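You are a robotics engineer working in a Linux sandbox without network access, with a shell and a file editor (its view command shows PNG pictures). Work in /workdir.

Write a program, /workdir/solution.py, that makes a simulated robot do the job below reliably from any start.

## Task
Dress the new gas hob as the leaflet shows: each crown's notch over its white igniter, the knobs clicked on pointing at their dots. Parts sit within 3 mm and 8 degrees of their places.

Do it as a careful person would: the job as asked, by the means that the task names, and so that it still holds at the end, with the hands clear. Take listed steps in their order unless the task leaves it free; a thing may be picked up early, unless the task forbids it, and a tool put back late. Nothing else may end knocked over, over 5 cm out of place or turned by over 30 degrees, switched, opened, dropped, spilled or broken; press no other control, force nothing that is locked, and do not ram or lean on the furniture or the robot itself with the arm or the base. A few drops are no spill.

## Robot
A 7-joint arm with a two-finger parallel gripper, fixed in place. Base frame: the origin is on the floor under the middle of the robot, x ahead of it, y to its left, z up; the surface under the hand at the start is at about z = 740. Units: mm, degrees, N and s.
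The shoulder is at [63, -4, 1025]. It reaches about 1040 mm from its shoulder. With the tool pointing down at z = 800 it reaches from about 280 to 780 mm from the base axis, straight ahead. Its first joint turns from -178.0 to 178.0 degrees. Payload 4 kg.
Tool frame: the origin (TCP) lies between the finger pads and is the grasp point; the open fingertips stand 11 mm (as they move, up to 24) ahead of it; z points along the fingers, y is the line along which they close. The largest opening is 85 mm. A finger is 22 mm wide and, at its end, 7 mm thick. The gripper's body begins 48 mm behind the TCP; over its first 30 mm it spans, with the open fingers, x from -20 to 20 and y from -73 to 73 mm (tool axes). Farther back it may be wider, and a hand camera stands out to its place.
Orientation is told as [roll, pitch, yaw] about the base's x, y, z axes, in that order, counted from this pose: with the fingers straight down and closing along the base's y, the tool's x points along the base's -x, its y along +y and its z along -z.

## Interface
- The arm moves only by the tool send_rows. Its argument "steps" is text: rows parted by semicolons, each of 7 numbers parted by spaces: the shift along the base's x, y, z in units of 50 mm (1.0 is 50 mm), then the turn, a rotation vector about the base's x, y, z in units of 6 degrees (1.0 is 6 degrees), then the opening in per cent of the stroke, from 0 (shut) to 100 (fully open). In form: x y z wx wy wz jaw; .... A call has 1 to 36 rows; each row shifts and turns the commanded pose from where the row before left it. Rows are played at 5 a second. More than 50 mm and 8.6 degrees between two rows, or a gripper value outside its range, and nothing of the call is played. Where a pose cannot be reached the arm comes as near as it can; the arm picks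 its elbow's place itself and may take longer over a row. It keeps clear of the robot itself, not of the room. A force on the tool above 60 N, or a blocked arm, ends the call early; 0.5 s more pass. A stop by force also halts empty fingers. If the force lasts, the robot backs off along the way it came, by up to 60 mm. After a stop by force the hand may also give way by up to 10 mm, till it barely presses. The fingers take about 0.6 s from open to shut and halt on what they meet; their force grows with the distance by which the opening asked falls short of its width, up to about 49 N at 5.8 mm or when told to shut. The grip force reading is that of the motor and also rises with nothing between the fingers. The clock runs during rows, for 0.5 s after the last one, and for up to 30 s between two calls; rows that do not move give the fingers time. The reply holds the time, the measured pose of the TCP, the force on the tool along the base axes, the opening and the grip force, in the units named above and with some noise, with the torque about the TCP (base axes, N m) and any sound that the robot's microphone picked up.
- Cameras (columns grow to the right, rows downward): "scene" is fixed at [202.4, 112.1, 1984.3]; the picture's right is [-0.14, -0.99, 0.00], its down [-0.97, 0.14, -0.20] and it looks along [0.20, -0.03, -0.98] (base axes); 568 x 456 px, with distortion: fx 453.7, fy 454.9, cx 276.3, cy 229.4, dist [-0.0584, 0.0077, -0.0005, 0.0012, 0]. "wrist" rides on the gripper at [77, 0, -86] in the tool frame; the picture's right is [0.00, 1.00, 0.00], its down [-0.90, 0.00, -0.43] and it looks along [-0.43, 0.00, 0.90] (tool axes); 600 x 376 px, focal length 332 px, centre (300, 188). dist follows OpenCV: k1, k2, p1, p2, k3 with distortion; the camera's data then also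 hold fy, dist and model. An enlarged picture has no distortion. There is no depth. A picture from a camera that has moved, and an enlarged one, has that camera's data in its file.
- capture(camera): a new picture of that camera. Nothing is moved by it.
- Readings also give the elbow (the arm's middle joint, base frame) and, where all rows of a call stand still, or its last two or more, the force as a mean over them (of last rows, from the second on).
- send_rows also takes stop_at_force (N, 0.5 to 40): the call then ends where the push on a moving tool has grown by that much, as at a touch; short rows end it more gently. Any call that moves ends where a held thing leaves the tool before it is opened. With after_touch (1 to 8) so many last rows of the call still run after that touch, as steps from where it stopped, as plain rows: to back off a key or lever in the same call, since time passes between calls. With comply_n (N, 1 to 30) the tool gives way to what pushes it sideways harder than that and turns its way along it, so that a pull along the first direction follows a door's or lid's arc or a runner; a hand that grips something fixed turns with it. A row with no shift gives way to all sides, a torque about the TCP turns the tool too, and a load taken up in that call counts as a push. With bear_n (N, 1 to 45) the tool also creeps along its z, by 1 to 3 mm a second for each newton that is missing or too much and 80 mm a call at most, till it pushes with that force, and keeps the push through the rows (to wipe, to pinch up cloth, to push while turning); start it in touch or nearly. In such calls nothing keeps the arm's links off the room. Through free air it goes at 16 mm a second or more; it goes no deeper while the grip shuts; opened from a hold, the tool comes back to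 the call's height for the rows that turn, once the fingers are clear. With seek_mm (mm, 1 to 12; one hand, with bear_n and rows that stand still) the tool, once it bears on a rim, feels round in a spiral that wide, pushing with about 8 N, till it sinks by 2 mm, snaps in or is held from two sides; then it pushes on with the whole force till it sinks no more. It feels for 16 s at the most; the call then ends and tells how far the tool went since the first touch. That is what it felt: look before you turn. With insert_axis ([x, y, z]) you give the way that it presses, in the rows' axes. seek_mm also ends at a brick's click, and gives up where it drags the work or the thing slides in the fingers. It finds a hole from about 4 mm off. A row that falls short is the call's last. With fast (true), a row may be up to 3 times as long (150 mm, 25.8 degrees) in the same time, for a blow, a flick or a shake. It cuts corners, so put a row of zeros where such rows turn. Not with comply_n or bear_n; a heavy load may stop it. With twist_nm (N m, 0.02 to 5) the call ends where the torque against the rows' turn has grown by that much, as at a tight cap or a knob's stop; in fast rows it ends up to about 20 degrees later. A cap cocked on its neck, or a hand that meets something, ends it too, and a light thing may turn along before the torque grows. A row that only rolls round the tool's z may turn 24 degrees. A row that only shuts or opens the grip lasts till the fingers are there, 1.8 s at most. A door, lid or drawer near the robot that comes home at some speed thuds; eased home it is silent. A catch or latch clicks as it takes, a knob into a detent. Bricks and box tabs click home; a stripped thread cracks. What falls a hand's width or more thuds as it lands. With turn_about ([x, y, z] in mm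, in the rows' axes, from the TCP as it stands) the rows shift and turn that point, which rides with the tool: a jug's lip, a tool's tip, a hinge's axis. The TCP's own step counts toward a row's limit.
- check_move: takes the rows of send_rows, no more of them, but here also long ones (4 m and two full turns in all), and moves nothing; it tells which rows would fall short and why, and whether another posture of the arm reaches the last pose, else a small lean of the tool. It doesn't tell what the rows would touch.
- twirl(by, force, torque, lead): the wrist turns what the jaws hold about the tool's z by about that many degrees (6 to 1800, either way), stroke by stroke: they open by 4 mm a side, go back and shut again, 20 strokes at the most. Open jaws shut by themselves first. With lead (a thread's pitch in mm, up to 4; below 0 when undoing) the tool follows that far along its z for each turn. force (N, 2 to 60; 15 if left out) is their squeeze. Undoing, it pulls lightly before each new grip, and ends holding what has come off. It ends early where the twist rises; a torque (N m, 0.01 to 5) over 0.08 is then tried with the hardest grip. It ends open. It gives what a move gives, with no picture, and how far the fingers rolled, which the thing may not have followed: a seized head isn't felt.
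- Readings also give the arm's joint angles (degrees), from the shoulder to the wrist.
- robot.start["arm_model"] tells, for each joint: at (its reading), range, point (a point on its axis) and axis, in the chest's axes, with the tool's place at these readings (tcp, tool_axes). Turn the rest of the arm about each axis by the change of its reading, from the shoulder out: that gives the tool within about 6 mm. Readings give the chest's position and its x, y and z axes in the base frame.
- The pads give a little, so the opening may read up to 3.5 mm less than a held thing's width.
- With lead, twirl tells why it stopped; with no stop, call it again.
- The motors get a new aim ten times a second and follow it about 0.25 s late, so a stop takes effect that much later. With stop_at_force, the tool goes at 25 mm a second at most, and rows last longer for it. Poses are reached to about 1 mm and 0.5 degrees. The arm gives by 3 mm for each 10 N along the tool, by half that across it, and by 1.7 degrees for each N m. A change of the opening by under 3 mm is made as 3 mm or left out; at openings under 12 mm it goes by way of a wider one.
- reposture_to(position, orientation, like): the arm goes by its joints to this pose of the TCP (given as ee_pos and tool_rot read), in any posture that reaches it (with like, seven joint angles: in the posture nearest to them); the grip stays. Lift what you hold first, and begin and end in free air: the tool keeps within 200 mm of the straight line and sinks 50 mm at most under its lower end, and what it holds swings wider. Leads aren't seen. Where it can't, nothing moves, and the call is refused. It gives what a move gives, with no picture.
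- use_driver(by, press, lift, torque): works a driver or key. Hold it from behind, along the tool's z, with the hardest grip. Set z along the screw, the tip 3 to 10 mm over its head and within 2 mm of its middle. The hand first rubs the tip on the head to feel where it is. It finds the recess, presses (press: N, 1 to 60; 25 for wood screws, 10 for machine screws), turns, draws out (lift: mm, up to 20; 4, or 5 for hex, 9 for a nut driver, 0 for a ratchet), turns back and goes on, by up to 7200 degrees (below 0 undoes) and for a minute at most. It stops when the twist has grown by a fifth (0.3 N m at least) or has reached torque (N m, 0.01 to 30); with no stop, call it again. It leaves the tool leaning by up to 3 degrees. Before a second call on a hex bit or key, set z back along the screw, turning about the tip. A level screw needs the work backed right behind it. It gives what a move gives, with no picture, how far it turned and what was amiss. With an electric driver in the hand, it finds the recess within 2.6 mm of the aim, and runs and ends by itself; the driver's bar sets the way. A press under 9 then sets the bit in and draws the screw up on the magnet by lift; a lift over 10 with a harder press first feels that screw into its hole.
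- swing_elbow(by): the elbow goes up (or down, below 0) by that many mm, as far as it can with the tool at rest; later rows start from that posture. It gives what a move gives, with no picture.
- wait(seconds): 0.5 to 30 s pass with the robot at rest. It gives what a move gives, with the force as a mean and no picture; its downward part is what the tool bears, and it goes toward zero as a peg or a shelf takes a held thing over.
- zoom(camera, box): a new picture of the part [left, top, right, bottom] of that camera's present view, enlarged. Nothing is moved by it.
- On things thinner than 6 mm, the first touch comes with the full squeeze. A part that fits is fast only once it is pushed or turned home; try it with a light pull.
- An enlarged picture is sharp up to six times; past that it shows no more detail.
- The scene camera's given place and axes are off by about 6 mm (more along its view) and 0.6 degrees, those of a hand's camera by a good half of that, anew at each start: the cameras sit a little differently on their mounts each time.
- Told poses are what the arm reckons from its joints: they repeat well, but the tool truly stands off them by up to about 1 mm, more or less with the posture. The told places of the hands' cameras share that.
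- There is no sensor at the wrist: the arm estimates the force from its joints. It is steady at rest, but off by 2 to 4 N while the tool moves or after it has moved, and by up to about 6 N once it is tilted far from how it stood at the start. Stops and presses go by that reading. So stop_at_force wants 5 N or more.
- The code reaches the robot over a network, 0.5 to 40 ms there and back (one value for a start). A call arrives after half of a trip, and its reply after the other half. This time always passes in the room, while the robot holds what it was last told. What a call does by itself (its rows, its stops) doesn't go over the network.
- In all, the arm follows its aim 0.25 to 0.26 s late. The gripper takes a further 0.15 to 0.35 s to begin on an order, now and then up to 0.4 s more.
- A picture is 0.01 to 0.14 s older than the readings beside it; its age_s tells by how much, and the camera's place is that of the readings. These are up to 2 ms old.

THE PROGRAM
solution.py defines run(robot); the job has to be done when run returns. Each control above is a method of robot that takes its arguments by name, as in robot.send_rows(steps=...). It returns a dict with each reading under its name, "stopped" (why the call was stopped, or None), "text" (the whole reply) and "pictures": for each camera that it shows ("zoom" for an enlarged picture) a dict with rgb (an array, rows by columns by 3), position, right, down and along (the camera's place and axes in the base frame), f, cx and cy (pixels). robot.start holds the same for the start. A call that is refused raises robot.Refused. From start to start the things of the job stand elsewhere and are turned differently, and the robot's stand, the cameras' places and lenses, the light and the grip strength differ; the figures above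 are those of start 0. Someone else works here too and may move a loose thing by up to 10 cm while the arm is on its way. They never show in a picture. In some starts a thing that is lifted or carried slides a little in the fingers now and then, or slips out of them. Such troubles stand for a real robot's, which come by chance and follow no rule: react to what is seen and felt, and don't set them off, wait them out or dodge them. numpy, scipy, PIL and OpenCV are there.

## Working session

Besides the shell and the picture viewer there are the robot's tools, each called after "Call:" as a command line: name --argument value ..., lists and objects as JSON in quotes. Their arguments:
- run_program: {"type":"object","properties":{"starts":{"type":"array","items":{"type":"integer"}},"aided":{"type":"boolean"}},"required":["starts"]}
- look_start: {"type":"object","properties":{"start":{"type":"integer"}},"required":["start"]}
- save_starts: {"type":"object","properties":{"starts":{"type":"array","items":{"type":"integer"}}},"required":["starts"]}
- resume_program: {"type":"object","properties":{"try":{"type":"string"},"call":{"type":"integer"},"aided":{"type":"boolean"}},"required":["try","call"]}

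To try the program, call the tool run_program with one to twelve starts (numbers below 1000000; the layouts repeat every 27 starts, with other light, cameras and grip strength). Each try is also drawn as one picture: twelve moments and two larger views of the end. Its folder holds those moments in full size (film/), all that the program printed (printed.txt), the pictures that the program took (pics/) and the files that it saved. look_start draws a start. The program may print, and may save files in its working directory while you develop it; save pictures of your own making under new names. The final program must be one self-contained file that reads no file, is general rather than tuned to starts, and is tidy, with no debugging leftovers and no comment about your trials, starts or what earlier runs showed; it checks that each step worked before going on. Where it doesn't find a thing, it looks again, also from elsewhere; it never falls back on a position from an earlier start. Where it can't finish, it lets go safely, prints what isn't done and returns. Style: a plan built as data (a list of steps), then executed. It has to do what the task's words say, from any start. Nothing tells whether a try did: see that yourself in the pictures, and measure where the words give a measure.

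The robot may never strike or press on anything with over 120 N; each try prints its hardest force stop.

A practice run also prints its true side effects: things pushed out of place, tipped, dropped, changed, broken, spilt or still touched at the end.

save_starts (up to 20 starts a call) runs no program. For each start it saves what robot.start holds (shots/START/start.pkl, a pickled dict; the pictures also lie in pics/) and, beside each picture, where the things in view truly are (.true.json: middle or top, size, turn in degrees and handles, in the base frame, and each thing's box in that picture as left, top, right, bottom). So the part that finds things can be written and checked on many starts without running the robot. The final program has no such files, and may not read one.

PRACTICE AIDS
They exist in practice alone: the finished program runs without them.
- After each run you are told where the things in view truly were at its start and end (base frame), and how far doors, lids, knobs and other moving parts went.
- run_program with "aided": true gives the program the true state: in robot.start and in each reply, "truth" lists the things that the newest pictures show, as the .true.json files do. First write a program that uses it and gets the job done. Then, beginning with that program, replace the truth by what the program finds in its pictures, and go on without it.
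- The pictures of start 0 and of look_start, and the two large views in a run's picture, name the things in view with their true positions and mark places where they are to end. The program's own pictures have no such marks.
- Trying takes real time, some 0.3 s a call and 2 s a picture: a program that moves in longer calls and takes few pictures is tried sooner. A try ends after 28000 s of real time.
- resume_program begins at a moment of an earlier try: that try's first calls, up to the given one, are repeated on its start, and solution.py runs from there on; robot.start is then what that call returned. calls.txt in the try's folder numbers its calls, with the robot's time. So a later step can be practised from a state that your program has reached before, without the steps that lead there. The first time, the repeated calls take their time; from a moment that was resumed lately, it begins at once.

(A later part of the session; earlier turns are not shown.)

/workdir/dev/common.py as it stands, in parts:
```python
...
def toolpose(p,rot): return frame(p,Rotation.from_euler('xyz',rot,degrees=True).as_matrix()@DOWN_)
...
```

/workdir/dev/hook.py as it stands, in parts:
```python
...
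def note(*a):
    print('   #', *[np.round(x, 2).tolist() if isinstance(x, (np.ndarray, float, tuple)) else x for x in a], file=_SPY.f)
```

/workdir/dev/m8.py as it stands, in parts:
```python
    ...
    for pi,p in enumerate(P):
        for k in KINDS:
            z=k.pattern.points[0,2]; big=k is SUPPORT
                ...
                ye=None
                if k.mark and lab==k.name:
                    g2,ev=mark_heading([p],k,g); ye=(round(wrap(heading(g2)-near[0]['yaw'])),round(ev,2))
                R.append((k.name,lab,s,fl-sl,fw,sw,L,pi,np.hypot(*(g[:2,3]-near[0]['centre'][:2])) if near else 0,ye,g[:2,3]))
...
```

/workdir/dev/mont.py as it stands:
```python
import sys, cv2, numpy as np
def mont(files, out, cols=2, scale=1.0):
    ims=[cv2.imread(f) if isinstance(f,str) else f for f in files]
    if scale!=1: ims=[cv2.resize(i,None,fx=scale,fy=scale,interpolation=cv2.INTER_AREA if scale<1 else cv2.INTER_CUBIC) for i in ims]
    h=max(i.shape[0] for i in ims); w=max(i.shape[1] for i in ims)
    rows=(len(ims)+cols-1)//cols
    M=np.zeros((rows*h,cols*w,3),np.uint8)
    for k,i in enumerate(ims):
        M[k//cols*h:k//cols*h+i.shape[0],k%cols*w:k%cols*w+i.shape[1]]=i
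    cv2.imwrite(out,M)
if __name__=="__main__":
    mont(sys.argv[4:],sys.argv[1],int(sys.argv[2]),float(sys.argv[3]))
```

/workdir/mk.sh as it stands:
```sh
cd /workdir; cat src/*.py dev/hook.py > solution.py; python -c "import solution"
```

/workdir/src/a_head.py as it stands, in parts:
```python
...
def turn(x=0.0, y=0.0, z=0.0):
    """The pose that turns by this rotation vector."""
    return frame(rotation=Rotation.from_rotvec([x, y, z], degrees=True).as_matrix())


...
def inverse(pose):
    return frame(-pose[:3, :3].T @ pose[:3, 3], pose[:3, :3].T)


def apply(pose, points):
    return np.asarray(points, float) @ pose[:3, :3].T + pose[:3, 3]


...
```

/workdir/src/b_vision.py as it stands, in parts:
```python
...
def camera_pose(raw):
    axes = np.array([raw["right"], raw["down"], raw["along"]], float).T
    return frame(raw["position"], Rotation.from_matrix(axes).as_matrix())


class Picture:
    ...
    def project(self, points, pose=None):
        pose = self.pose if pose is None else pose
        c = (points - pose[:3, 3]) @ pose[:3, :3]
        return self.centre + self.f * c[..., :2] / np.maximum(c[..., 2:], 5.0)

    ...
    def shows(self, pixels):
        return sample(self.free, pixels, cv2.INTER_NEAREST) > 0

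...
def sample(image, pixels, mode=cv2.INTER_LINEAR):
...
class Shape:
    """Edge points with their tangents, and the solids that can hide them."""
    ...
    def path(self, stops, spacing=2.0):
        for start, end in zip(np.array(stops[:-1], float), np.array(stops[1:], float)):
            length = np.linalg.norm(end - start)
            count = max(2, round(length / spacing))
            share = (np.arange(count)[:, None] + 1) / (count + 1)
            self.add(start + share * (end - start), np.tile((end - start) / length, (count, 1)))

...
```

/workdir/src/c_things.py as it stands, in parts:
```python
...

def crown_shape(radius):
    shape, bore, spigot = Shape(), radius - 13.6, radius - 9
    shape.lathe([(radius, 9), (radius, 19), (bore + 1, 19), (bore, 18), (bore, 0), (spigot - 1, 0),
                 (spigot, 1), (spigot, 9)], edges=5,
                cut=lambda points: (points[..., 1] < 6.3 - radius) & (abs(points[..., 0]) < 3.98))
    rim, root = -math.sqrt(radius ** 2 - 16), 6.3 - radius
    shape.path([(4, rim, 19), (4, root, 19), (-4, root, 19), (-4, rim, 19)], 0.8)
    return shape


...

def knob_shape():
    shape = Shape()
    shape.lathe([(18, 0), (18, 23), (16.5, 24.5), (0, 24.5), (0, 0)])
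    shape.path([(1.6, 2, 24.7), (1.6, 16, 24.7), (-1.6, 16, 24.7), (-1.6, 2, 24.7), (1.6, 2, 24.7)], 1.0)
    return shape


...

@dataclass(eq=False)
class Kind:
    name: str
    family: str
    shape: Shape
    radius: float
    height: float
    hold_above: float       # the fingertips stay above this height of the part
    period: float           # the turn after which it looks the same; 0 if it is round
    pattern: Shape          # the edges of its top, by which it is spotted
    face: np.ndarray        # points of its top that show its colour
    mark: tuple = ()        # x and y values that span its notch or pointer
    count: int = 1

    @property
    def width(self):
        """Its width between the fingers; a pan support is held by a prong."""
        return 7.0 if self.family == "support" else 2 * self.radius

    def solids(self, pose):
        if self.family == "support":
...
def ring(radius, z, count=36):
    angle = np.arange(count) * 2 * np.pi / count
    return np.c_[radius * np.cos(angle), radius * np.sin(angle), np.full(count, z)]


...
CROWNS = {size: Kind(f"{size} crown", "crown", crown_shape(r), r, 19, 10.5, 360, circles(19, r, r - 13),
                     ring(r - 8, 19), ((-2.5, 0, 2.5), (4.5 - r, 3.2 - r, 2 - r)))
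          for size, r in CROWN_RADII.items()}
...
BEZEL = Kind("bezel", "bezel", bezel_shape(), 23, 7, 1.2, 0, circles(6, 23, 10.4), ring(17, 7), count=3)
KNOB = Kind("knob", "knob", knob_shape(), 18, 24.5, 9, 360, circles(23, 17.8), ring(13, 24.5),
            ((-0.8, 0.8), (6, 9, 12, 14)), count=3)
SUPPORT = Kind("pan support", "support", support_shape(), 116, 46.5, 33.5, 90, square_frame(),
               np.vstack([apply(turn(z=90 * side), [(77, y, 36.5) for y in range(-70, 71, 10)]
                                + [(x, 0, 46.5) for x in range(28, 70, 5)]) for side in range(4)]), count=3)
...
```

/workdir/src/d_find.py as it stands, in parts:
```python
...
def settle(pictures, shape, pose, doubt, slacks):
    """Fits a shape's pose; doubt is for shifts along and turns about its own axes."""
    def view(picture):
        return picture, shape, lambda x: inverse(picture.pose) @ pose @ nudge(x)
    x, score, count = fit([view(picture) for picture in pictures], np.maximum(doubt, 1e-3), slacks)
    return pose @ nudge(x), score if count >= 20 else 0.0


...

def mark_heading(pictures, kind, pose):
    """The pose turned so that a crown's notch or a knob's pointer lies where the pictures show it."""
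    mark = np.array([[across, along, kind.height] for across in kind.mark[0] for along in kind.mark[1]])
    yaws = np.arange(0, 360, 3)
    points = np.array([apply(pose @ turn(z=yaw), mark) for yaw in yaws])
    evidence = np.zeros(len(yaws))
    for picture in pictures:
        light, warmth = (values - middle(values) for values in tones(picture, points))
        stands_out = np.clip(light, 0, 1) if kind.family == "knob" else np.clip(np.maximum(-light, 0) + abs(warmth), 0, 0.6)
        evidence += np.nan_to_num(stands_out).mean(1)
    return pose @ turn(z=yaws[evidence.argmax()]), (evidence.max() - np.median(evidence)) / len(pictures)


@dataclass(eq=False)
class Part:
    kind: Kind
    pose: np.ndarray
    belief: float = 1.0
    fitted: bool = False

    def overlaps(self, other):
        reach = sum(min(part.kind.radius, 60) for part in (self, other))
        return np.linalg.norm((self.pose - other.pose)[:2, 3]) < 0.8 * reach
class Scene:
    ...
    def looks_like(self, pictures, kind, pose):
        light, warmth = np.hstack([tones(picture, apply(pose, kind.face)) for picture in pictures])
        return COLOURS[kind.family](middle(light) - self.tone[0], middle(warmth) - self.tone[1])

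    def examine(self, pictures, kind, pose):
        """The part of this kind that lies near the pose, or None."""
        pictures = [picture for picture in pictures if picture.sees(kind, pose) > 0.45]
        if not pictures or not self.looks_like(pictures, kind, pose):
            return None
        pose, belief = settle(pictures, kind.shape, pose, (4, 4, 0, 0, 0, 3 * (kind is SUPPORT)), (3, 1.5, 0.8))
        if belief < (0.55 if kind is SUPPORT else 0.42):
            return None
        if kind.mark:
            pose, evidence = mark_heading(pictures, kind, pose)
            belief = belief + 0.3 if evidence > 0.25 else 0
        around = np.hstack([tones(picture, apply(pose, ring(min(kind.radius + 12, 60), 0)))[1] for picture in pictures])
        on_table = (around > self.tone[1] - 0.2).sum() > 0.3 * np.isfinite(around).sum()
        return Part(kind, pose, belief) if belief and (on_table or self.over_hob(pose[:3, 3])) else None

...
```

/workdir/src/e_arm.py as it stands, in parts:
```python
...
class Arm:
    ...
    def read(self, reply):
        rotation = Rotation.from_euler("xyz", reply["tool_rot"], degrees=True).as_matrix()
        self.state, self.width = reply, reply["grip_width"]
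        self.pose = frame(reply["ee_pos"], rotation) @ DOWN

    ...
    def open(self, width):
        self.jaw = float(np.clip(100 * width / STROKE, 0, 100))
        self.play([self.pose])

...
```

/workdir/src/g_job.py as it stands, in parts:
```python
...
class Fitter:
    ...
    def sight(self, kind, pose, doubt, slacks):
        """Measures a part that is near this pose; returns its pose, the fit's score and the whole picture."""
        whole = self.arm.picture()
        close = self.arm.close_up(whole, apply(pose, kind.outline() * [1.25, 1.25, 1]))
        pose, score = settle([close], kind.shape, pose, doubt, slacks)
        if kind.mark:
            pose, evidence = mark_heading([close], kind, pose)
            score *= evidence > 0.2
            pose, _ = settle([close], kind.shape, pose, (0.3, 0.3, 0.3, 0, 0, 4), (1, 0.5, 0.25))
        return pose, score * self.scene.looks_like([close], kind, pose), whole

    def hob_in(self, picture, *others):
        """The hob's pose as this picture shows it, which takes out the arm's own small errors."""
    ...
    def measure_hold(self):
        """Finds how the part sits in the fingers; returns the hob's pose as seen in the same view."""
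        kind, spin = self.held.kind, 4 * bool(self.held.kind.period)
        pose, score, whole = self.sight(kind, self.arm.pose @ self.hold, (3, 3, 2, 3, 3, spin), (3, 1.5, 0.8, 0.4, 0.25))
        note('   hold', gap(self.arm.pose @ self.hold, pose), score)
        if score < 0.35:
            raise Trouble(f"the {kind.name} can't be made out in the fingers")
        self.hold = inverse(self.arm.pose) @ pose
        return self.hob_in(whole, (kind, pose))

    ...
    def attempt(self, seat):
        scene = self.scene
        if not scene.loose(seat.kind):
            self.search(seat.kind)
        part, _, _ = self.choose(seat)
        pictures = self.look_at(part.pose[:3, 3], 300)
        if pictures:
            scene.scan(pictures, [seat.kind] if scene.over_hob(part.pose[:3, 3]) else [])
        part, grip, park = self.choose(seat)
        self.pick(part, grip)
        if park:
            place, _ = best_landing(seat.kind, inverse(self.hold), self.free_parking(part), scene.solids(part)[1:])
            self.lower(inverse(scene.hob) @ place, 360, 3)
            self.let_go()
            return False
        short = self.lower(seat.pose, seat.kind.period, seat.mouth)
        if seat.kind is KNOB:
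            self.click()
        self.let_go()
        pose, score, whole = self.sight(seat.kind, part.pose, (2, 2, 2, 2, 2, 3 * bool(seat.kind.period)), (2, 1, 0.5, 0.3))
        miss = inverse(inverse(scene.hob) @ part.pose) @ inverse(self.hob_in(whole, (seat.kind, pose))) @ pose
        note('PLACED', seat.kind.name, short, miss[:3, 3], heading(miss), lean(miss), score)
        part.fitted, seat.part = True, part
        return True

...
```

View /workdir/dev/a.png

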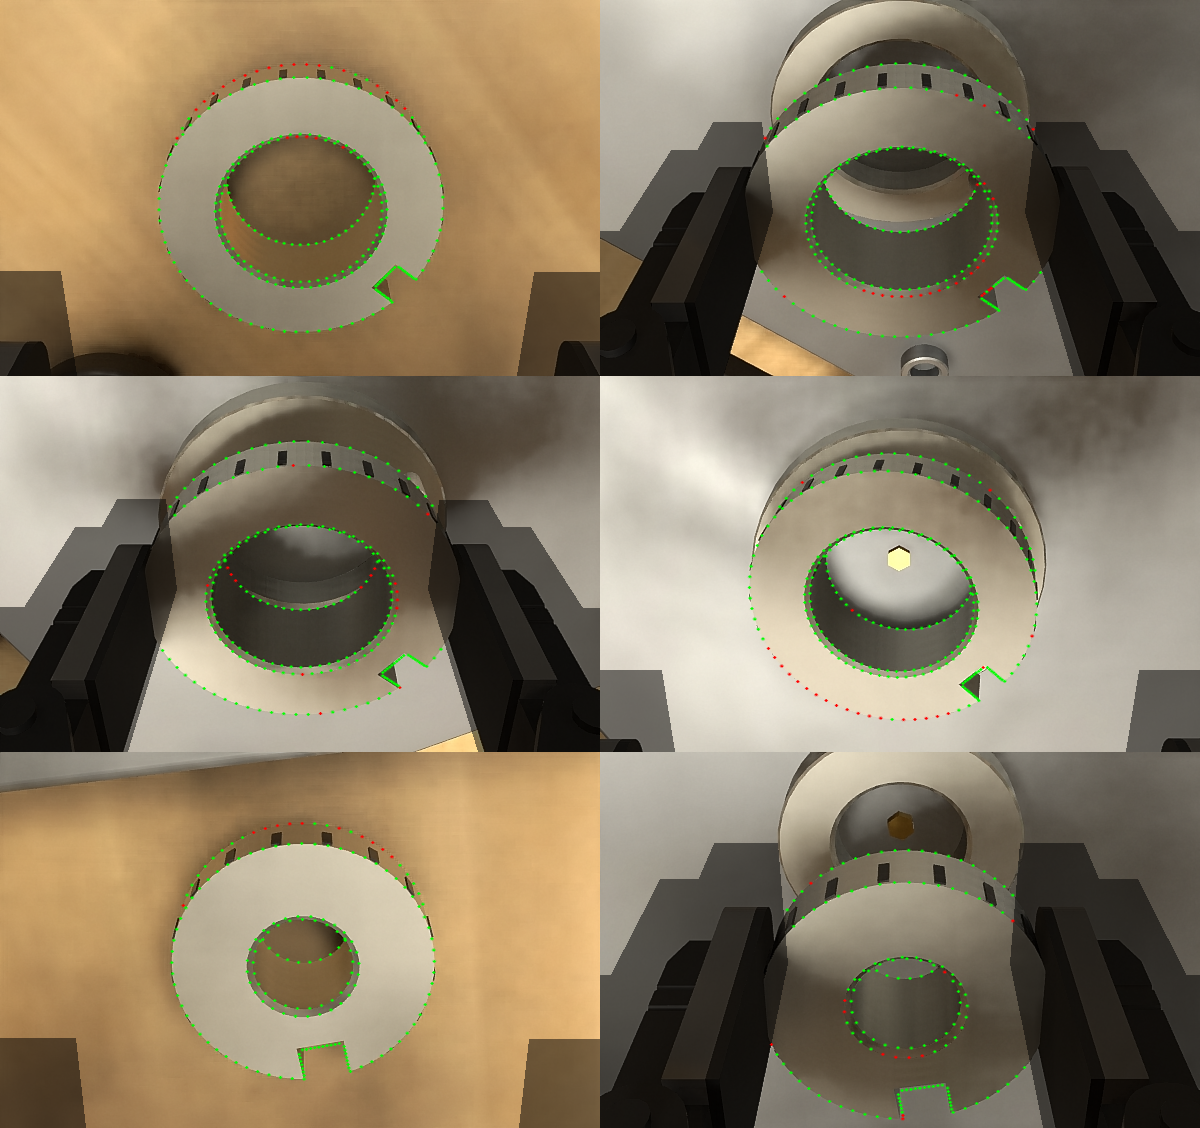

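```bash
cd /workdir; python - <<'E'
p='src/c_things.py'; s=open(p).read()
s=s.replace('''def crown_shape(radius):
    shape, bore, spigot = Shape(), radius - 13.6, radius - 9
''','''def notch_shape(radius):
    shape, rim, root = Shape(), -math.sqrt(radius ** 2 - 16), 6.3 - radius
    shape.path([(4, rim, 19), (4, root, 19), (-4, root, 19), (-4, rim, 19)], 0.7)
    return shape


def crown_shape(radius):
    shape, bore, spigot = notch_shape(radius), radius - 13.6, radius - 9
''')
s=s.replace('''    rim, root = -math.sqrt(radius ** 2 - 16), 6.3 - radius
    shape.path([(4, rim, 19), (4, root, 19), (-4, root, 19), (-4, rim, 19)], 0.8)
''','')
s=s.replace('''def knob_shape():
    shape = Shape()
''','''def pointer_shape():
    shape = Shape()
    shape.path([(1.6, 2, 24.7), (1.6, 16, 24.7), (-1.6, 16, 24.7), (-1.6, 2, 24.7), (1.6, 2, 24.7)], 1.0)
    return shape


def knob_shape():
    shape = pointer_shape()
''')
s=s.replace('''(0, 24.5), (0, 0)])
    shape.path([(1.6, 2, 24.7), (1.6, 16, 24.7), (-1.6, 16, 24.7), (-1.6, 2, 24.7), (1.6, 2, 24.7)], 1.0)
''','''(0, 24.5), (0, 0)])
''')
s=s.replace("    mark: tuple = ()        # x and y values that span its notch or pointer\n","    mark: Shape = None      # the edges of its notch or pointer\n")
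s=s.replace("((-2.5, 0, 2.5), (4.5 - r, 3.2 - r, 2 - r)))","notch_shape(r))")
s=s.replace("ring(13, 24.5),\n            ((-0.8, 0.8), (6, 9, 12, 14)), count=3)","ring(13, 24.5),\n            pointer_shape(), count=3)")
open(p,'w').write(s)
p='src/d_find.py'; s=open(p).read()
i=s.index("def mark_heading");j=s.index("@dataclass(eq=False)\nclass Part")
s=s[:i]+'''def mark_heading(pictures, kind, pose):
    """The pose turned to where the edges of a crown's notch or a knob's pointer show, and how clearly they do."""
    poses = [pose @ turn(z=yaw) for yaw in np.arange(0, 360, 2)]
    points, ahead = (np.array([apply(each, kind.mark.points + run * kind.mark.tangents) for each in poses])
                     for run in (0, 0.1))
    evidence = np.zeros(len(poses))
    for picture in pictures:
        pixels = picture.project(points)
        along = picture.project(ahead) - pixels
        size = max(0.9, 0.4 * picture.f / np.linalg.norm((picture.pose - pose)[:3, 3]))
        along *= size / np.linalg.norm(along, axis=2, keepdims=True)
        steps = [sample(picture.log, pixels + way) - sample(picture.log, pixels - way)
                 for way in (along[..., ::-1] * [1, -1], along)]
        sharp = np.linalg.norm(steps[0], axis=2) - np.linalg.norm(steps[1], axis=2)
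        if kind is KNOB:
            sharp = (steps[0].mean(2) * np.sign(np.median(steps[0].mean(2), axis=1, keepdims=True))
                     - abs(steps[1].mean(2))) / 3
        evidence += (np.tanh(sharp / 0.09) * picture.shows(pixels)).mean(1) / len(pictures)
    return poses[evidence.argmax()], evidence.max()


'''+s[j:]
open(p,'w').write(s)
E
cd dev; sed -i 's/if k.mark and lab==k.name:/if k.mark and lab!="none":/; s/round(ev,2))/round(float(ev),2))/; s/print(.      false.,r\[1\],np.array(r\[2:6\]),r\[6\],r\[7\])/print("      false",r[1],np.array(r[2:6]),r[9])/; s/for k in KINDS:/for k in [*CROWNS.values(),KNOB]:/' m8.py; python m8.py | grep -v "^01"
```

```text
large crown 7 min [ 0.59  0.3  -0.07  0.29  0.28] med [0.66 0.36 0.03 0.39 0.72] max [0.76 0.46 0.16 0.54 1.86]
     [(2, 0.96), (0, 0.99), (1, 0.91), (-1, 0.99), (1, 0.85), (-1, 0.94), (2, 0.96)]
      false none [0.46 0.11 0.18 0.18] None
      false none [0.43 0.1  0.04 0.04] None
      false none [0.43 0.01 0.05 0.05] None
      false none [ 0.42  0.07 -0.04 -0.05] None
      false none [0.42 0.09 0.04 0.04] None
small crown 7 min [ 0.55  0.31 -0.07  0.27  0.36] med [0.65 0.38 0.03 0.37 1.01] max [0.77 0.42 0.16 0.5  2.63]
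     [(-1, 0.94), (0, 1.0), (1, 0.92), (0, 0.94), (0, 0.86), (-1, 0.99), (0, 0.96)]
      false bezel [0.65 0.11 0.75 0.47] (-72, -0.09)
      false bezel [0.64 0.53 0.09 0.44] (-86, -0.27)
      false bezel [0.63 0.4  0.68 0.41] (-110, -0.04)
      false bezel [0.63 0.5  0.42 0.33] (-124, -0.22)
      false bezel [0.62 0.32 0.3  0.41] (8, -0.22)
medium crown 7 min [ 0.56  0.13 -0.06  0.32  0.5 ] med [0.6  0.19 0.04 0.4  0.85] max [0.67 0.33 0.18 0.54 1.74]
     [(-1, 0.8), (1, 0.99), (1, 0.81), (1, 0.91), (-1, 0.93), (-1, 0.95), (-1, 0.97)]
      false none [ 0.47 -0.01  0.   -0.  ] None
      false none [ 0.46 -0.06  0.1   0.1 ] None
      false none [0.46 0.01 0.05 0.05] None
      false none [0.45 0.05 0.18 0.18] None
      false none [0.45 0.01 0.04 0.04] None
knob 31 min [ 0.48 -0.74 -0.1   0.29  0.19] med [ 0.58 -0.44  0.01  0.41  0.91] max [ 0.68 -0.22  0.14  0.55  3.3 ]
     [(-1, 0.9), (1, 0.86), (-1, 0.86), (-2, 0.89), (-1, 0.9), (2, 0.9), (1, 0.88), (-2, 0.92), (3, 0.81), (0, 0.8), (10, 0.48), (0, 0.78), (0, 0.73), (-2, 0.7), (-2, 0.88), (3, 0.79), (0, 0.85), (0, 0.78), (1, 0.89), (-3, 0.8), (-1, 0.82), (-1, 0.8), (-1, 0.85), (1, 0.81), (-1, 0.81), (1, 0.76), (2, 0.86), (-2, 0.93), (-2, 0.88), (2, 0.9), (0, 0.87)]
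      false large crown [ 0.52 -0.74  0.21 -0.06] (47, 0.02)
      false large crown [ 0.51 -0.77  0.27  0.01] (-75, -0.0)
      false large crown [ 0.5  -0.76  0.32  0.05] (136, 0.04)
      false large crown [ 0.48 -0.61  0.4   0.12] (-61, 0.05)
      false none [ 0.47 -0.26  0.1   0.09] None
```

```bash
cd /workdir; python - <<'E'
p='src/d_find.py'; s=open(p).read()
i=s.index("        if kind is KNOB:\n            sharp");j=s.index("        evidence += (np.tanh")
s=s[:i]+s[j:]
s=s.replace("evidence > 0.25","evidence > 0.3")
open(p,'w').write(s)
p='src/g_job.py'; s=open(p).read()
s=s.replace('''        pose, score = settle([close], kind.shape, pose, doubt, slacks)
        if kind.mark:
            pose, evidence = mark_heading([close], kind, pose)
            score *= evidence > 0.2
            pose, _ = settle([close], kind.shape, pose, (0.3, 0.3, 0.3, 0, 0, 4), (1, 0.5, 0.25))
        return pose, score * self.scene.looks_like([close], kind, pose), whole
''','''        pose, score = settle([close], kind.shape, pose, doubt, slacks)
        if kind.mark:
            pose, evidence = mark_heading([close], kind, pose)
            note('   mark', evidence)
            pose, _ = settle([close], kind.mark, pose, (0, 0, 0, 0, 0, 2), (0.5, 0.25))
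            score *= evidence > 0.3
        return pose, score, whole
''')
s=s.replace("spin = self.held.kind, 4 * bool(self.held.kind.period)","spin = self.held.kind, 4 * (self.held.kind is SUPPORT)")
s=s.replace("3 * bool(seat.kind.period))","3 * (seat.kind is SUPPORT))")
open(p,'w').write(s)
E
sh mk.sh; cd dev; python m8.py | grep -A4 "^knob"
```

```text
knob 31 min [ 0.48 -0.74 -0.1   0.29  0.19] med [ 0.58 -0.44  0.01  0.41  0.91] max [ 0.68 -0.22  0.14  0.55  3.3 ]
     [(-1, 0.99), (1, 1.0), (1, 1.0), (-2, 1.0), (-1, 0.98), (2, 0.99), (1, 1.0), (-2, 1.0), (1, 0.98), (0, 0.98), (20, 0.78), (-2, 0.98), (2, 0.96), (-2, 0.94), (-2, 0.99), (3, 0.98), (0, 0.99), (0, 0.99), (1, 1.0), (-3, 0.96), (-1, 0.99), (-1, 0.99), (-1, 0.98), (1, 0.99), (-1, 0.95), (1, 0.94), (4, 0.93), (-2, 1.0), (-2, 0.98), (2, 0.98), (0, 0.96)]
      false large crown [ 0.52 -0.74  0.21 -0.06] (-177, 0.38)
      false large crown [ 0.51 -0.77  0.27  0.01] (-45, 0.06)
      false large crown [ 0.5  -0.76  0.32  0.05] (98, 0.19)
```

Call:
run_program --starts '[0]' --aided true

```text
start 0: the program ran to its end; ended at 530 s after 376 calls; force stops 0; side effects: none; picture: runs/013_start0/film.png
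truly, at the start (base frame, mm): large burner crown middle [435.0, -342.0, 749.0], turned 12.0 degrees; small burner crown middle [453.0, -242.0, 749.0], turned 4.0 degrees; medium burner crown middle [306.0, -283.0, 749.0], turned 137.0 degrees; large burner cap middle [680.0, -299.0, 747.0], turned -166.0 degrees; small burner cap middle [349.0, -365.0, 747.0], turned 2.0 degrees; medium burner cap middle [464.0, -493.0, 747.0], turned 52.0 degrees; brass knob bezel middle [636.0, -57.0, 744.0], turned 65.0 degrees; brass knob bezel middle [683.0, 37.0, 744.0], turned 158.0 degrees; brass knob bezel middle [650.0, -202.0, 744.0], turned -13.0 degrees; pan support middle [402.0, 483.0, 763.0], turned 89.0 degrees; pan support middle [646.0, 522.0, 763.0], turned -19.0 degrees; pan support middle [716.0, 283.0, 763.0], turned 22.0 degrees; hob knob middle [706.0, -114.0, 752.0], turned 145.0 degrees; hob knob middle [559.0, -274.0, 752.0], turned -35.0 degrees; hob knob middle [631.0, -384.0, 752.0], turned 148.0 degrees; gas hob middle [441.0, 80.0, 772.0], turned -90.0 degrees
truly, at the end (base frame, mm): large burner crown middle [487.0, 258.0, 794.0], turned -90.0 degrees; small burner crown middle [486.0, 79.0, 794.0], turned -90.0 degrees; medium burner crown middle [487.0, -98.0, 794.0], turned -90.0 degrees; large burner cap middle [486.0, 257.0, 805.0], turned -106.0 degrees; small burner cap middle [486.0, 78.0, 805.0], turned 63.0 degrees; medium burner cap middle [488.0, -98.0, 805.0], turned 113.0 degrees; brass knob bezel middle [340.0, 165.0, 788.0], turned 94.0 degrees; brass knob bezel middle [340.0, -5.0, 788.0], turned 113.0 degrees; brass knob bezel middle [340.0, 80.0, 788.0], turned 17.0 degrees; pan support middle [487.0, -98.0, 807.0],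 turned 0.0 degrees; pan support middle [487.0, 80.0, 807.0], turned -90.0 degrees; pan support middle [487.0, 258.0, 807.0], turned 0.0 degrees; hob knob middle [340.0, -5.0, 805.0], turned -90.0 degrees; hob knob middle [340.0, 80.0, 805.0], turned -90.0 degrees; hob knob middle [340.0, 165.0, 805.0], turned -90.0 degrees; gas hob middle [441.0, 80.0, 772.0], turned -90.0 degrees
The hob is dressed.
```

```bash
cd /workdir; ls runs | tail -3; grep "#" runs/013_start0/trace.txt | grep -E "PLACED|TROUBLE|press|lowered|gripped" | cut -c1-170 | tr -d '\n' | sed 's/   # /\n/g' | head -90
```

```text
011_start9
012_start0
013_start0

gripped 62.9 [[0.11, -0.08, 0.27], [0.13, -0.18, -0.05]]
lowered [[1.13, 1.34, -0.19], [0.29, -0.08, -0.35]] [-2.3, -0.4, 5.3]
PLACED large crown -0.19 [-0.4, -0.05, -0.18] -0.32 0.22 0.73
gripped 43.7 [[0.4, -0.45, 0.12], [-0.07, 0.31, -0.14]]
lowered [[0.06, 1.06, -0.5], [0.25, -0.3, 0.07]] [-1.2, 0.3, 7.4]
PLACED small crown -0.5 [0.12, -0.45, -0.08] -64.16 0.36 0.0
gripped 53.3 [[-0.38, -0.34, -0.05], [0.22, 0.39, 0.05]]
lowered [[0.51, 1.42, -0.46], [0.13, -0.26, 0.01]] [-1.3, 0.1, 7.7]
PLACED medium crown -0.46 [-0.57, 0.62, -0.1] -0.04 0.25 0.84
gripped 65.1 [[-0.03, -0.61, -0.34], [-0.15, -0.26, 0.0]]
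lowered [[-0.27, 0.31, -1.23], [0.14, 0.25, 0.04]] [-0.3, 0.9, 3.1]
PLACED large cap -1.23 [-0.92, -0.3, -1.06] 0.02 0.7 0.84
gripped 45.1 [[-0.28, 0.36, -0.07], [0.09, 0.05, 0.1]]
lowered [[0.56, 0.39, 1.31], [-0.09, -0.52, 0.08]] [-1.6, 3.1, 8.0]
PLACED small cap 1.3 [-1.42, -0.47, -0.71] 0.01 0.46 0.78
gripped 55.5 [[0.15, 0.12, 0.1], [0.19, -0.12, 0.1]]
lowered [[-0.59, 1.72, -2.9], [-0.04, 0.12, 0.18]] [-2.7, 1.5, 2.3]
PLACED medium cap -2.89 [1.12, -0.91, -1.02] -0.07 0.83 0.84
gripped 45.1 [[-0.13, -0.96, 0.09], [-0.1, 0.1, -0.4]]
lowered [[-0.26, 1.09, 1.2], [0.01, -0.29, -0.06]] [-1.6, -0.1, -0.5]
PLACED bezel 1.2 [-0.22, 0.15, 1.03] 0.01 0.11 0.85
gripped 45.5 [[-0.48, -0.32, -0.29], [0.21, -0.29, 0.3]]
lowered [[0.42, 1.3, 1.14], [0.29, -0.15, 0.06]] [-0.7, 0.5, -2.9]
PLACED bezel 1.14 [-0.08, 0.21, 1.32] -0.01 0.16 0.86
gripped 45.9 [[-0.72, -0.11, -0.68], [0.01, -0.14, 0.1]]
lowered [[0.31, 1.19, 1.16], [0.01, -0.03, -0.22]] [-1.5, 0.9, -0.5]
PLACED bezel 1.16 [-0.38, -0.34, 1.37] -0.0 0.11 0.86
gripped 35.5 [[0.11, -0.55, -0.76], [-0.19, -0.06, 0.15]]
lowered [[-0.03, 1.6, 1.96], [0.2, -0.42, -0.13]] [0.8, -0.7, -0.6]
press 826.1 10.12 [-0.3, -1.4, 5.9] bow: [226.0, 56.9, 1407.1]
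press 826.0 10.02 [-0.1, -2.6, 13.0] bow: [224.8, 57.2, 1408.0]
press 825.9 9.91 [-2.6, -3.0, 21.1] bow: [226.0, 56.9, 1407.0]
press 825.0 9.02 [-3.0, -3.3, 26.3]  58.0, 1406.9]
press 822.6 6.62 [-5.5, -2.1, 28.3] bow: [228.1, 58.9, 1406.0]
press 820.8 4.82 [-3.4, -3.8, 30.1] bow: [229.0, 60.1, 1404.9]
press 818.6 2.62 [-4.3, -1.1, 34.0] bow: [231.0, 61.1, 1404.1]
press 816.6 0.62 [-4.5, -1.7, 35.9] bow: [232.9, 62.1, 1403.1]
PLACED knob 1.96 [0.08, -0.04, 1.16] -0.11 0.11 0.84
gripped 35.9 [[0.13, 0.03, -0.08], [-0.08, 0.06, -0.04]]
lowered [[0.41, 1.52, 2.46], [0.06, -0.26, -0.15]] [-1.1, 1.0, 0.6]
press 826.0 10.44 [-2.0, 0.7, 7.7] 9.0]
press 826.0 10.44 [-3.3, 0.2, 15.7] bow: [209.0, 30.1, 1417.0]
press 825.9 10.34 [-4.8, -0.4, 23.8] bow: [209.0, 30.1, 1417.0]
press 824.7 9.14 [-6.1, 0.1, 27.9]  30.1, 1417.2]
press 824.4 8.85 [-7.6, -0.7, 36.5] bow: [210.0, 30.1, 1417.2]
press 822.8 7.25 [-8.1, -1.9, 38.8] bow: [212.0, 30.0, 1416.0]
press 819.8 4.25 [-6.4, -1.8, 38.6] bow: [215.0, 31.1, 1415.1]
press 816.3 0.75 [-6.6, -2.1, 38.3] bow: [219.1, 32.1, 1413.1]
PLACED knob 2.47 [0.03, -0.07, 1.24] 0.03 0.05 0.85
gripped 35.1 [[-0.22, -0.05, -0.27], [0.35, -0.07, -0.1]]
lowered [[0.59, 1.07, 2.27], [-0.1, -0.33, 0.51]] [-1.4, 0.8, -0.8]
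press 825.7 10.23 [-2.6, 0.9, 6.4] -7.8]
press 825.6 10.13 [-4.1, 0.8, 15.0] -7.8]
press 825.5 10.03 [-5.4, 0.9, 23.2] -7.8]
press 824.1 8.63 [-5.7, -0.1, 28.1]  [206.0, -4.0, 1419.9]
press 821.9 6.43 [-5.4, 0.6, 29.8] -7.5]
press 820.0 4.53 [-5.2, -0.1, 32.9] -7.4]
press 817.8 2.33 [-4.5, 0.6, 34.7] -7.3]
press 815.7 0.23 [-5.1, -0.2, 38.2] -7.3]
PLACED knob 2.27 [0.03, -0.12, 1.07] 0.17 0.11 0.84
gripped 6.7 [[0.92, 0.33, -0.96], [-0.17, 0.15, -0.03]]
lowered [[0.33, 1.45, -0.69], [-0.28, -0.33, 0.12]] [-1.9, -0.1, 1.3]
PLACED pan support -0.48 [0.34, 0.65, -0.02] 0.28 0.15 0.86
gripped 6.7 [[0.33, 0.52, -0.14], [-0.09, 0.03, 0.11]]
lowered [[0.5, 1.31, -0.41], [0.06, -0.44, 0.14]] [-1.4, -0.1, 4.2]
PLACED pan support -0.12 [0.94, 0.18, -0.17] 0.02 0.16 0.87
gripped 6.7 [[0.06, -0.35, -0.41], [0.2, 0.1, -0.05]]
lowered [[0.43, 1.28, -0.67], [0.01, -0.23, -0.09]] [-2.0, 0.9, 4.2]
PLACED pan support -0.53 [0.13, 0.76, -0.06] -0.15 0.13 0.89
```

View /workdir/runs/013_start0/film.png

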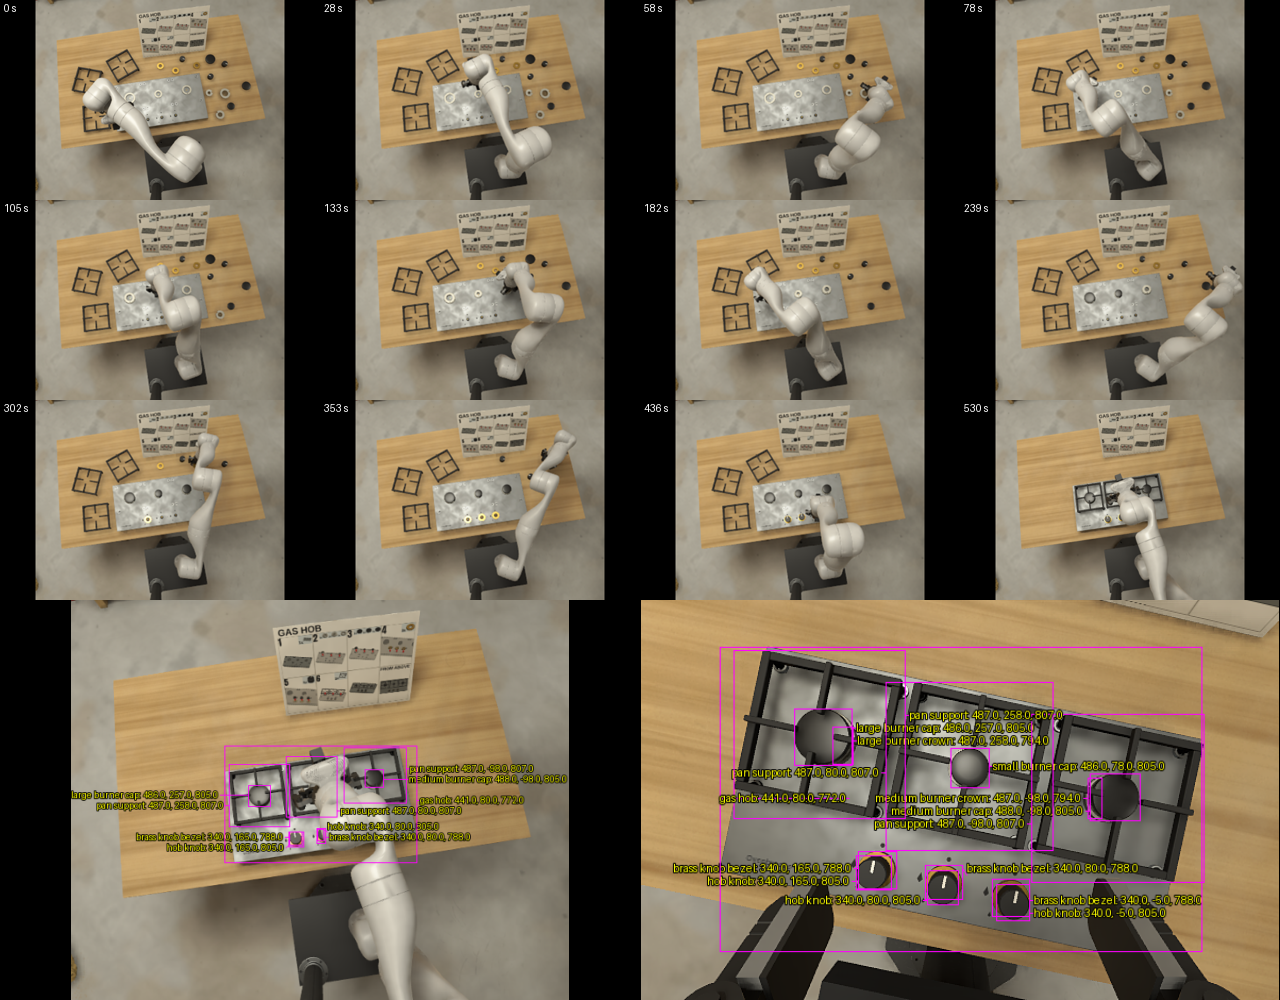

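```bash
cd /workdir; grep -n -i -E "sound|click|thud|heard" runs/013_start0/trace.txt | cut -c1-260 | head; grep -o "{'[a-z ]*'" runs/013_start0/trace.txt | sort | uniq -c; grep -B3 -A28 "gripped 35.5" runs/013_start0/trace.txt | grep -v "^[a-z]" | cut -c1-200 | tail -26; cat runs/013_start0/calls.txt | sed -n '225,232p' | cut -c1-200; grep -m1 "stopped in row" runs/013_start0/trace.txt
```

```text
413:241 371.7 send 1  [339.3, 164.4, 825.0] [0.1, 0.1, -129.6] F [-3.0, -3.3, 26.3] w 35.5 q [21, 25, -12, 127, 10, 29, 9]  {'heard': 'snap'}
418:heard: snap
493:270 406.6 send 1  [338.5, 79.7, 824.7] [0.0, 0.2, 179.6] F [-6.1, 0.1, 27.9] w 35.9 q [13, 21, -3, 133, 3, 26, -19]  {'heard': 'snap'}
498:heard: snap
575:299 441.4 send 1  [339.6, -4.9, 824.1] [0.3, 0.8, 170.7] F [-5.7, -0.1, 28.1] w 35.1 q [1, 20, 2, 135, -1, 24, -8]  {'heard': 'snap'}
580:heard: snap
      3 {'heard'
     30 {'mean force'
226 350.5 send 5  [630.6, -383.2, 803.7] [0.0, -0.1, 108.6] F [-2.2, 0.7, -0.9] w 49.2 q [-29, 66, 18, 40, -18, 76, -31]  
227 352.6 send 8 {'stop_at_force': 8} [629.5, -383.9, 771.1] [0.0, -0.2, 108.6] F [-1.6, 0.8, 0.2] w 49.2 q [-29, 68, 18, 41, -18, 72, -30]  
228 354.2 send 1  [629.7, -383.7, 772.5] [0.0, -0.2, 108.2] F [-1.3, 1.7, -2.1] w 35.5 q [-29, 68, 18, 41, -18, 72, -31]  {'mean force': [-1.25, 1.58, -1.68]}
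   # gripped 35.5 [[0.11, -0.55, -0.76], [-0.19, -0.06, 0.15]]
229 355.9 send 6  [629.5, -384.4, 812.0] [-0.1, 0.0, 108.2] F [-0.6, 1.4, -3.1] w 35.5 q [-29, 66, 18, 40, -17, 76, -31]  
230 360.6 send 20  [565.1, -15.0, 879.5] [-0.1, 0.0, 169.1] F [-1.2, -1.3, -2.5] w 35.5 q [1, 36, 5, 89, -3, 56, -6]  
231 364.9 send 19  [338.9, 163.7, 859.2] [0.1, -0.4, -129.9] F [-2.3, 0.5, -0.8] w 35.5 q [19, 20, -14, 124, 8, 37, 11]  
232 capture 101
233 zoom 102
   #    mark 1.0
   #    hold [[-0.42, -0.1, 0.35], [0.09, -0.38, -0.41]] 0.78
   #    hob_in [0.38, -0.26, -0.01, -0.04] 0.73 439
   #    miss [0.93, -0.29, 35.32] -0.22 0.36
234 366.5 send 5  [339.5, 164.7, 842.2] [-0.5, -0.4, -129.6] F [-2.8, 1.6, -1.0] w 35.5 q [19, 23, -14, 125, 9, 34, 11]  
235 capture 103
236 zoom 104
   #    mark 1.0
   #    hold [[-0.01, 0.04, 0.02], [-0.06, 0.0, -0.23]] 0.82
   #    hob_in [0.28, -0.32, 0.19, 0.0] 0.72 384
   #    miss [-0.3, 0.01, 18.54] -0.17 0.22
237 368.9 send 8 {'stop_at_force': 12} [339.7, 164.9, 826.2] [-0.1, -0.1, -129.6] F [0.8, -0.7, -0.6] w 35.5 q [21, 25, -12, 126, 10, 30, 10] stopped in row 8: the force on the tool changed by as much
   # lowered [[-0.03, 1.6, 1.96], [0.2, -0.42, -0.13]] [0.8, -0.7, -0.6]
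238 369.6 send 1  [339.8, 164.9, 826.1] [-0.1, -0.1, -129.6] F [-0.3, -1.4, 5.9] w 35.5 q [21, 25, -12, 126, 10, 30, 10]  
   # press 826.1 10.12 [-0.3, -1.4, 5.9] bow: [226.0, 56.9, 1407.1]
239 370.3 send 1  [339.7, 165.0, 826.0] [0.0, 0.0, -129.6] F [-0.1, -2.6, 13.0] w 35.5 q [21, 25, -12, 126, 10, 30, 9]  
   # press 826.0 10.02 [-0.1, -2.6, 13.0] bow: [224.8, 57.2, 1408.0]
225 348.9 s zoom
226 350.5 s send_rows
227 352.6 s send_rows
228 354.2 s send_rows
229 355.9 s send_rows
230 360.6 s send_rows
231 364.9 s send_rows
232 364.9 s capture
21 43.2 send 16 {'stop_at_force': 7} [485.8, -10.8, 807.5] [0.1, 0.2, 178.8] F [-0.9, -0.1, 0.3] w 0.0 q [11, 35, 18, 110, -17, 37, 16] stopped in row 13: the force on the tool changed by as much as was asked; the commanded pose now lies on the r {'stopped in row 13': "the force on the tool changed by as much as was asked; the commanded pose now lies on the row's line, as far along as the tool got"}
```

```bash
cd /workdir; grep -E "choose|hold|miss|hob_in|mark" runs/013_start0/trace.txt | cut -c5-120 | awk '/choose/{c++} c%2==0 || !/choose/' | grep -v hob_in | head -120
```

```text
 choose large crown [434.27, -342.5, 739.61] 12.0 230 0 False 45.59
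    mark 0.86
    mark 0.84
    hold [[0.71, -0.51, -0.29], [0.07, -0.23, 0.04]] 0.7
    miss [2.24, -0.18, 31.41] 0.07 0.25
    mark 0.63
    hold [[-0.02, 0.11, -0.1], [0.07, 0.06, -0.06]] 0.68
    miss [0.08, 0.45, 14.89] 0.04 0.15
    mark 0.48
 choose small crown [452.48, -242.97, 739.61] 4.0 260 0 False 49.47
    mark 0.99
    mark 0.97
    hold [[0.66, 0.2, -0.26], [0.34, -0.14, 0.19]] 0.74
    miss [0.67, 0.03, 31.73] 0.07 0.3
    mark 0.99
    hold [[-0.07, 0.04, -0.08], [0.02, 0.09, -0.08]] 0.73
    miss [0.19, 0.53, 14.93] 0.04 0.18
    mark 0.17
 choose medium crown [305.51, -283.55, 739.61] 138.0 310 0 False 42.45
    mark 0.99
    mark 0.73
    hold [[-0.84, -0.26, -0.24], [-0.02, 0.07, 0.02]] 0.66
    miss [0.93, -1.6, 31.13] 0.13 0.25
    mark 0.69
    hold [[0.01, 0.08, -0.01], [0.01, 0.03, -0.02]] 0.74
    miss [0.35, 0.27, 15.28] -0.01 0.19
    mark 0.89
 choose large cap [679.35, -298.91, 739.61] 0.0 150.0 0 False 21.78
    hold [[-0.97, -0.61, -0.78], [1.64, 0.15, 0.05]] 0.63
    miss [-2.25, 0.54, 26.62] 0.08 1.33
    hold [[-0.01, 0.48, -0.33], [-2.09, 0.63, -0.04]] 0.69
    miss [0.9, -0.06, 10.89] -0.07 1.74
    hold [[-0.85, -0.01, -0.41], [-1.31, -0.96, -0.02]] 0.63
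    miss [-1.18, 0.46, 10.82] -0.08 1.74
    hold [[0.78, 0.03, 0.26], [1.16, 1.13, 0.05]] 0.68
    miss [1.06, -0.66, 11.67] 0.01 1.4
 choose small cap [349.15, -365.12, 739.61] 0.0 120.0 0 False 22.91
    hold [[0.28, 0.43, 0.8], [-0.91, -2.66, -0.0]] 0.59
    miss [-0.93, 0.02, 28.93] 0.07 2.59
    hold [[0.61, -0.02, 0.4], [-0.59, -0.37, 0.02]] 0.56
    miss [-0.37, -0.84, 11.65] 0.04 0.66
    hold [[0.07, -0.01, 0.0], [-0.5, 0.09, -0.03]] 0.56
    miss [0.63, -0.3, 10.41] 0.02 0.53
    hold [[-0.17, 0.02, -0.08], [0.39, 0.09, 0.04]] 0.58
    miss [-0.57, 0.48, 11.33] 0.1 0.42
 choose medium cap [464.03, -493.23, 739.61] 0.0 120.0 0 False 23.21
    hold [[-1.35, 0.46, -1.03], [0.26, -1.32, -0.05]] 0.63
    miss [-0.73, 0.06, 26.35] 0.14 1.66
    hold [[-1.24, -0.06, -1.06], [0.06, 0.78, -0.03]] 0.67
    miss [-1.35, 0.88, 10.17] 0.03 0.81
    hold [[-0.44, 0.01, -0.37], [-0.18, 0.42, 0.07]] 0.64
    miss [0.05, 0.59, 10.63] 0.11 0.59
 choose bezel [634.97, -57.31, 739.61] 0.0 180.0 0 False 0.51
    hold [[0.55, 0.85, 0.85], [0.38, -0.21, 0.05]] 0.84
    miss [-0.53, -0.51, 30.92] -0.21 0.3
    hold [[0.14, -0.0, -0.02], [-0.07, -0.18, 0.02]] 0.86
    miss [-0.04, 0.03, 12.8] 0.31 0.56
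 choose bezel [649.69, -201.84, 739.61] 0.0 160.0 0 False 0.57
    hold [[0.42, 0.5, 1.05], [-0.04, -0.13, 0.0]] 0.84
    miss [-0.24, -1.3, 31.3] 0.28 0.36
    hold [[0.16, 0.02, 0.01], [0.04, -0.21, -0.0]] 0.86
    miss [0.29, -0.0, 12.72] -0.23 0.62
 choose bezel [681.81, 36.39, 739.61] 0.0 230.0 0 False 4.42
    hold [[1.49, 0.5, 0.72], [-0.02, -0.29, 0.06]] 0.82
    miss [1.89, -0.03, 30.42] 0.18 0.26
    hold [[-0.1, 0.01, -0.04], [0.04, -0.08, 0.03]] 0.82
    miss [0.17, -0.03, 13.29] 0.26 0.32
 choose knob [630.22, -384.34, 739.61] 150.0 320 0 False 6.92
    mark 1.0
    mark 1.0
    hold [[-0.42, -0.1, 0.35], [0.09, -0.38, -0.41]] 0.78
    miss [0.93, -0.29, 35.32] -0.22 0.36
    mark 1.0
    hold [[-0.01, 0.04, 0.02], [-0.06, 0.0, -0.23]] 0.82
    miss [-0.3, 0.01, 18.54] -0.17 0.22
    mark 1.0
 choose knob [558.33, -274.19, 739.61] -36.0 270 0 False 10.5
    mark 1.0
    mark 1.0
    hold [[0.98, 0.41, 0.01], [-0.03, -0.2, 0.17]] 0.74
    miss [1.18, 1.02, 35.25] 0.18 0.07
    mark 1.0
    hold [[0.04, 0.01, 0.09], [0.05, -0.0, 0.15]] 0.77
    miss [-0.05, 0.16, 18.11] 0.33 0.06
    mark 1.0
 choose knob [705.27, -113.99, 739.61] 146.0 260 0 False 13.41
    mark 1.0
    mark 1.0
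    hold [[-0.41, 0.54, 0.33], [0.49, -0.2, 0.01]] 0.8
    miss [0.98, -1.87, 34.98] -0.06 0.48
    mark 1.0
    hold [[0.02, -0.02, 0.07], [0.0, 0.02, 0.03]] 0.82
    miss [-0.19, 0.32, 18.16] -0.05 0.51
    mark 1.0
 choose pan support [715.29, 281.97, 739.61] 22.46 180 0 False 33.86
    hold [[0.16, 0.29, -0.25], [0.1, 0.07, 0.09]] 0.72
    miss [-0.29, 0.02, 27.77] 0.19 0.18
    hold [[0.15, 0.09, -0.03], [-0.01, -0.04, 0.02]] 0.76
    miss [-0.16, -0.43, 10.78] -0.32 0.17
 choose pan support [645.46, 520.87, 739.61] 70.81 180 8 False 30.01
    hold [[0.31, 0.38, -0.4], [-0.08, -0.01, -0.05]] 0.73
    miss [0.49, -0.13, 27.17] 0.15 0.33
    hold [[0.1, 0.04, 0.12], [0.11, -0.07, 0.01]] 0.69
    miss [0.13, -0.31, 11.32] -0.32 0.17
 choose pan support [401.74, 481.77, 739.61] -0.68 270 0 False 35.26
    hold [[0.61, 0.4, -0.42], [0.01, 0.05, 0.05]] 0.8
    miss [0.39, 1.2, 27.75] 0.22 0.07
    hold [[-1.87, 0.05, -2.05], [0.02, 2.76, 0.01]] 0.77
    miss [0.82, -1.7, 8.86] -0.33 2.66
    hold [[-0.09, -0.01, -0.05], [-0.03, 0.04, -0.0]] 0.74
    miss [-0.76, -0.59, 11.54] 0.27 0.16
    hold [[0.04, 0.01, 0.02], [-0.0, -0.02, 0.0]] 0.75
    miss [0.52, -0.14, 10.24] -0.19 0.24
```

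```bash
cd /workdir/dev; cat > m11.py <<'E'
from common import *
for run in ('013_start0','011_start8','011_start4'):
    L=pickle.load(open(f'/workdir/runs/{run}/log.pkl','rb'))
    A=[];b=[];R=[]
    for e in L:
        if 'zoom' in e['tag'] : continue
        T=toolpose(e['p'],e['rot']); c=camera_pose(e['pic'])
        A.append(np.c_[T[:3,:3],np.eye(3)]); b.append(c[:3,3]-T[:3,3]); R.append(Rotation.from_matrix(T[:3,:3].T@c[:3,:3]).as_rotvec(degrees=True))
    A=np.vstack(A); b=np.concatenate(b)
    x=np.linalg.lstsq(A,b,rcond=None)[0]; print(run,x,np.std(A@x-b), np.mean(R,0),np.std(R,0))
    x=np.linalg.lstsq(A[:,:3],b,rcond=None)[0]; print('   tool only',x,np.std(A[:,:3]@x-b))
    s=pickle.load(open(f"/workdir/shots/{run.split('start')[1]}/start.pkl",'rb'))
    T=toolpose(s['ee_pos'],s['tool_rot']); print('   start',(inverse(T)@camera_pose(s['pictures']['wrist']))[:3,3])
E
python m11.py
```

```text
013_start0 [ 76.8    0.01 -86.16   0.05  -0.55   0.65] 0.1643724457400317 [-20.04 -20.02  88.33] [0.05 0.05 0.03]
   tool only [ 76.85   0.46 -86.8 ] 0.2544191836410799
   start [ 76.8   -0.53 -86.8 ]
011_start8 [ 76.69  -0.13 -85.87   0.63   0.     1.16] 0.13746645871485472 [-20.   -19.96  88.34] [0.04 0.06 0.03]
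   tool only [ 77.49  -0.12 -86.75] 0.3185176902504688
   start [ 76.15   0.15 -86.83]
011_start4 [ 76.8    0.03 -86.23  -0.37  -0.44   0.65] 0.1600181820845384 [-19.95 -20.02  88.38] [0.02 0.05 0.03]
   tool only [ 76.96   0.4  -86.87] 0.25920825510346085
   start [ 77.3  -0.3 -86.7]
```

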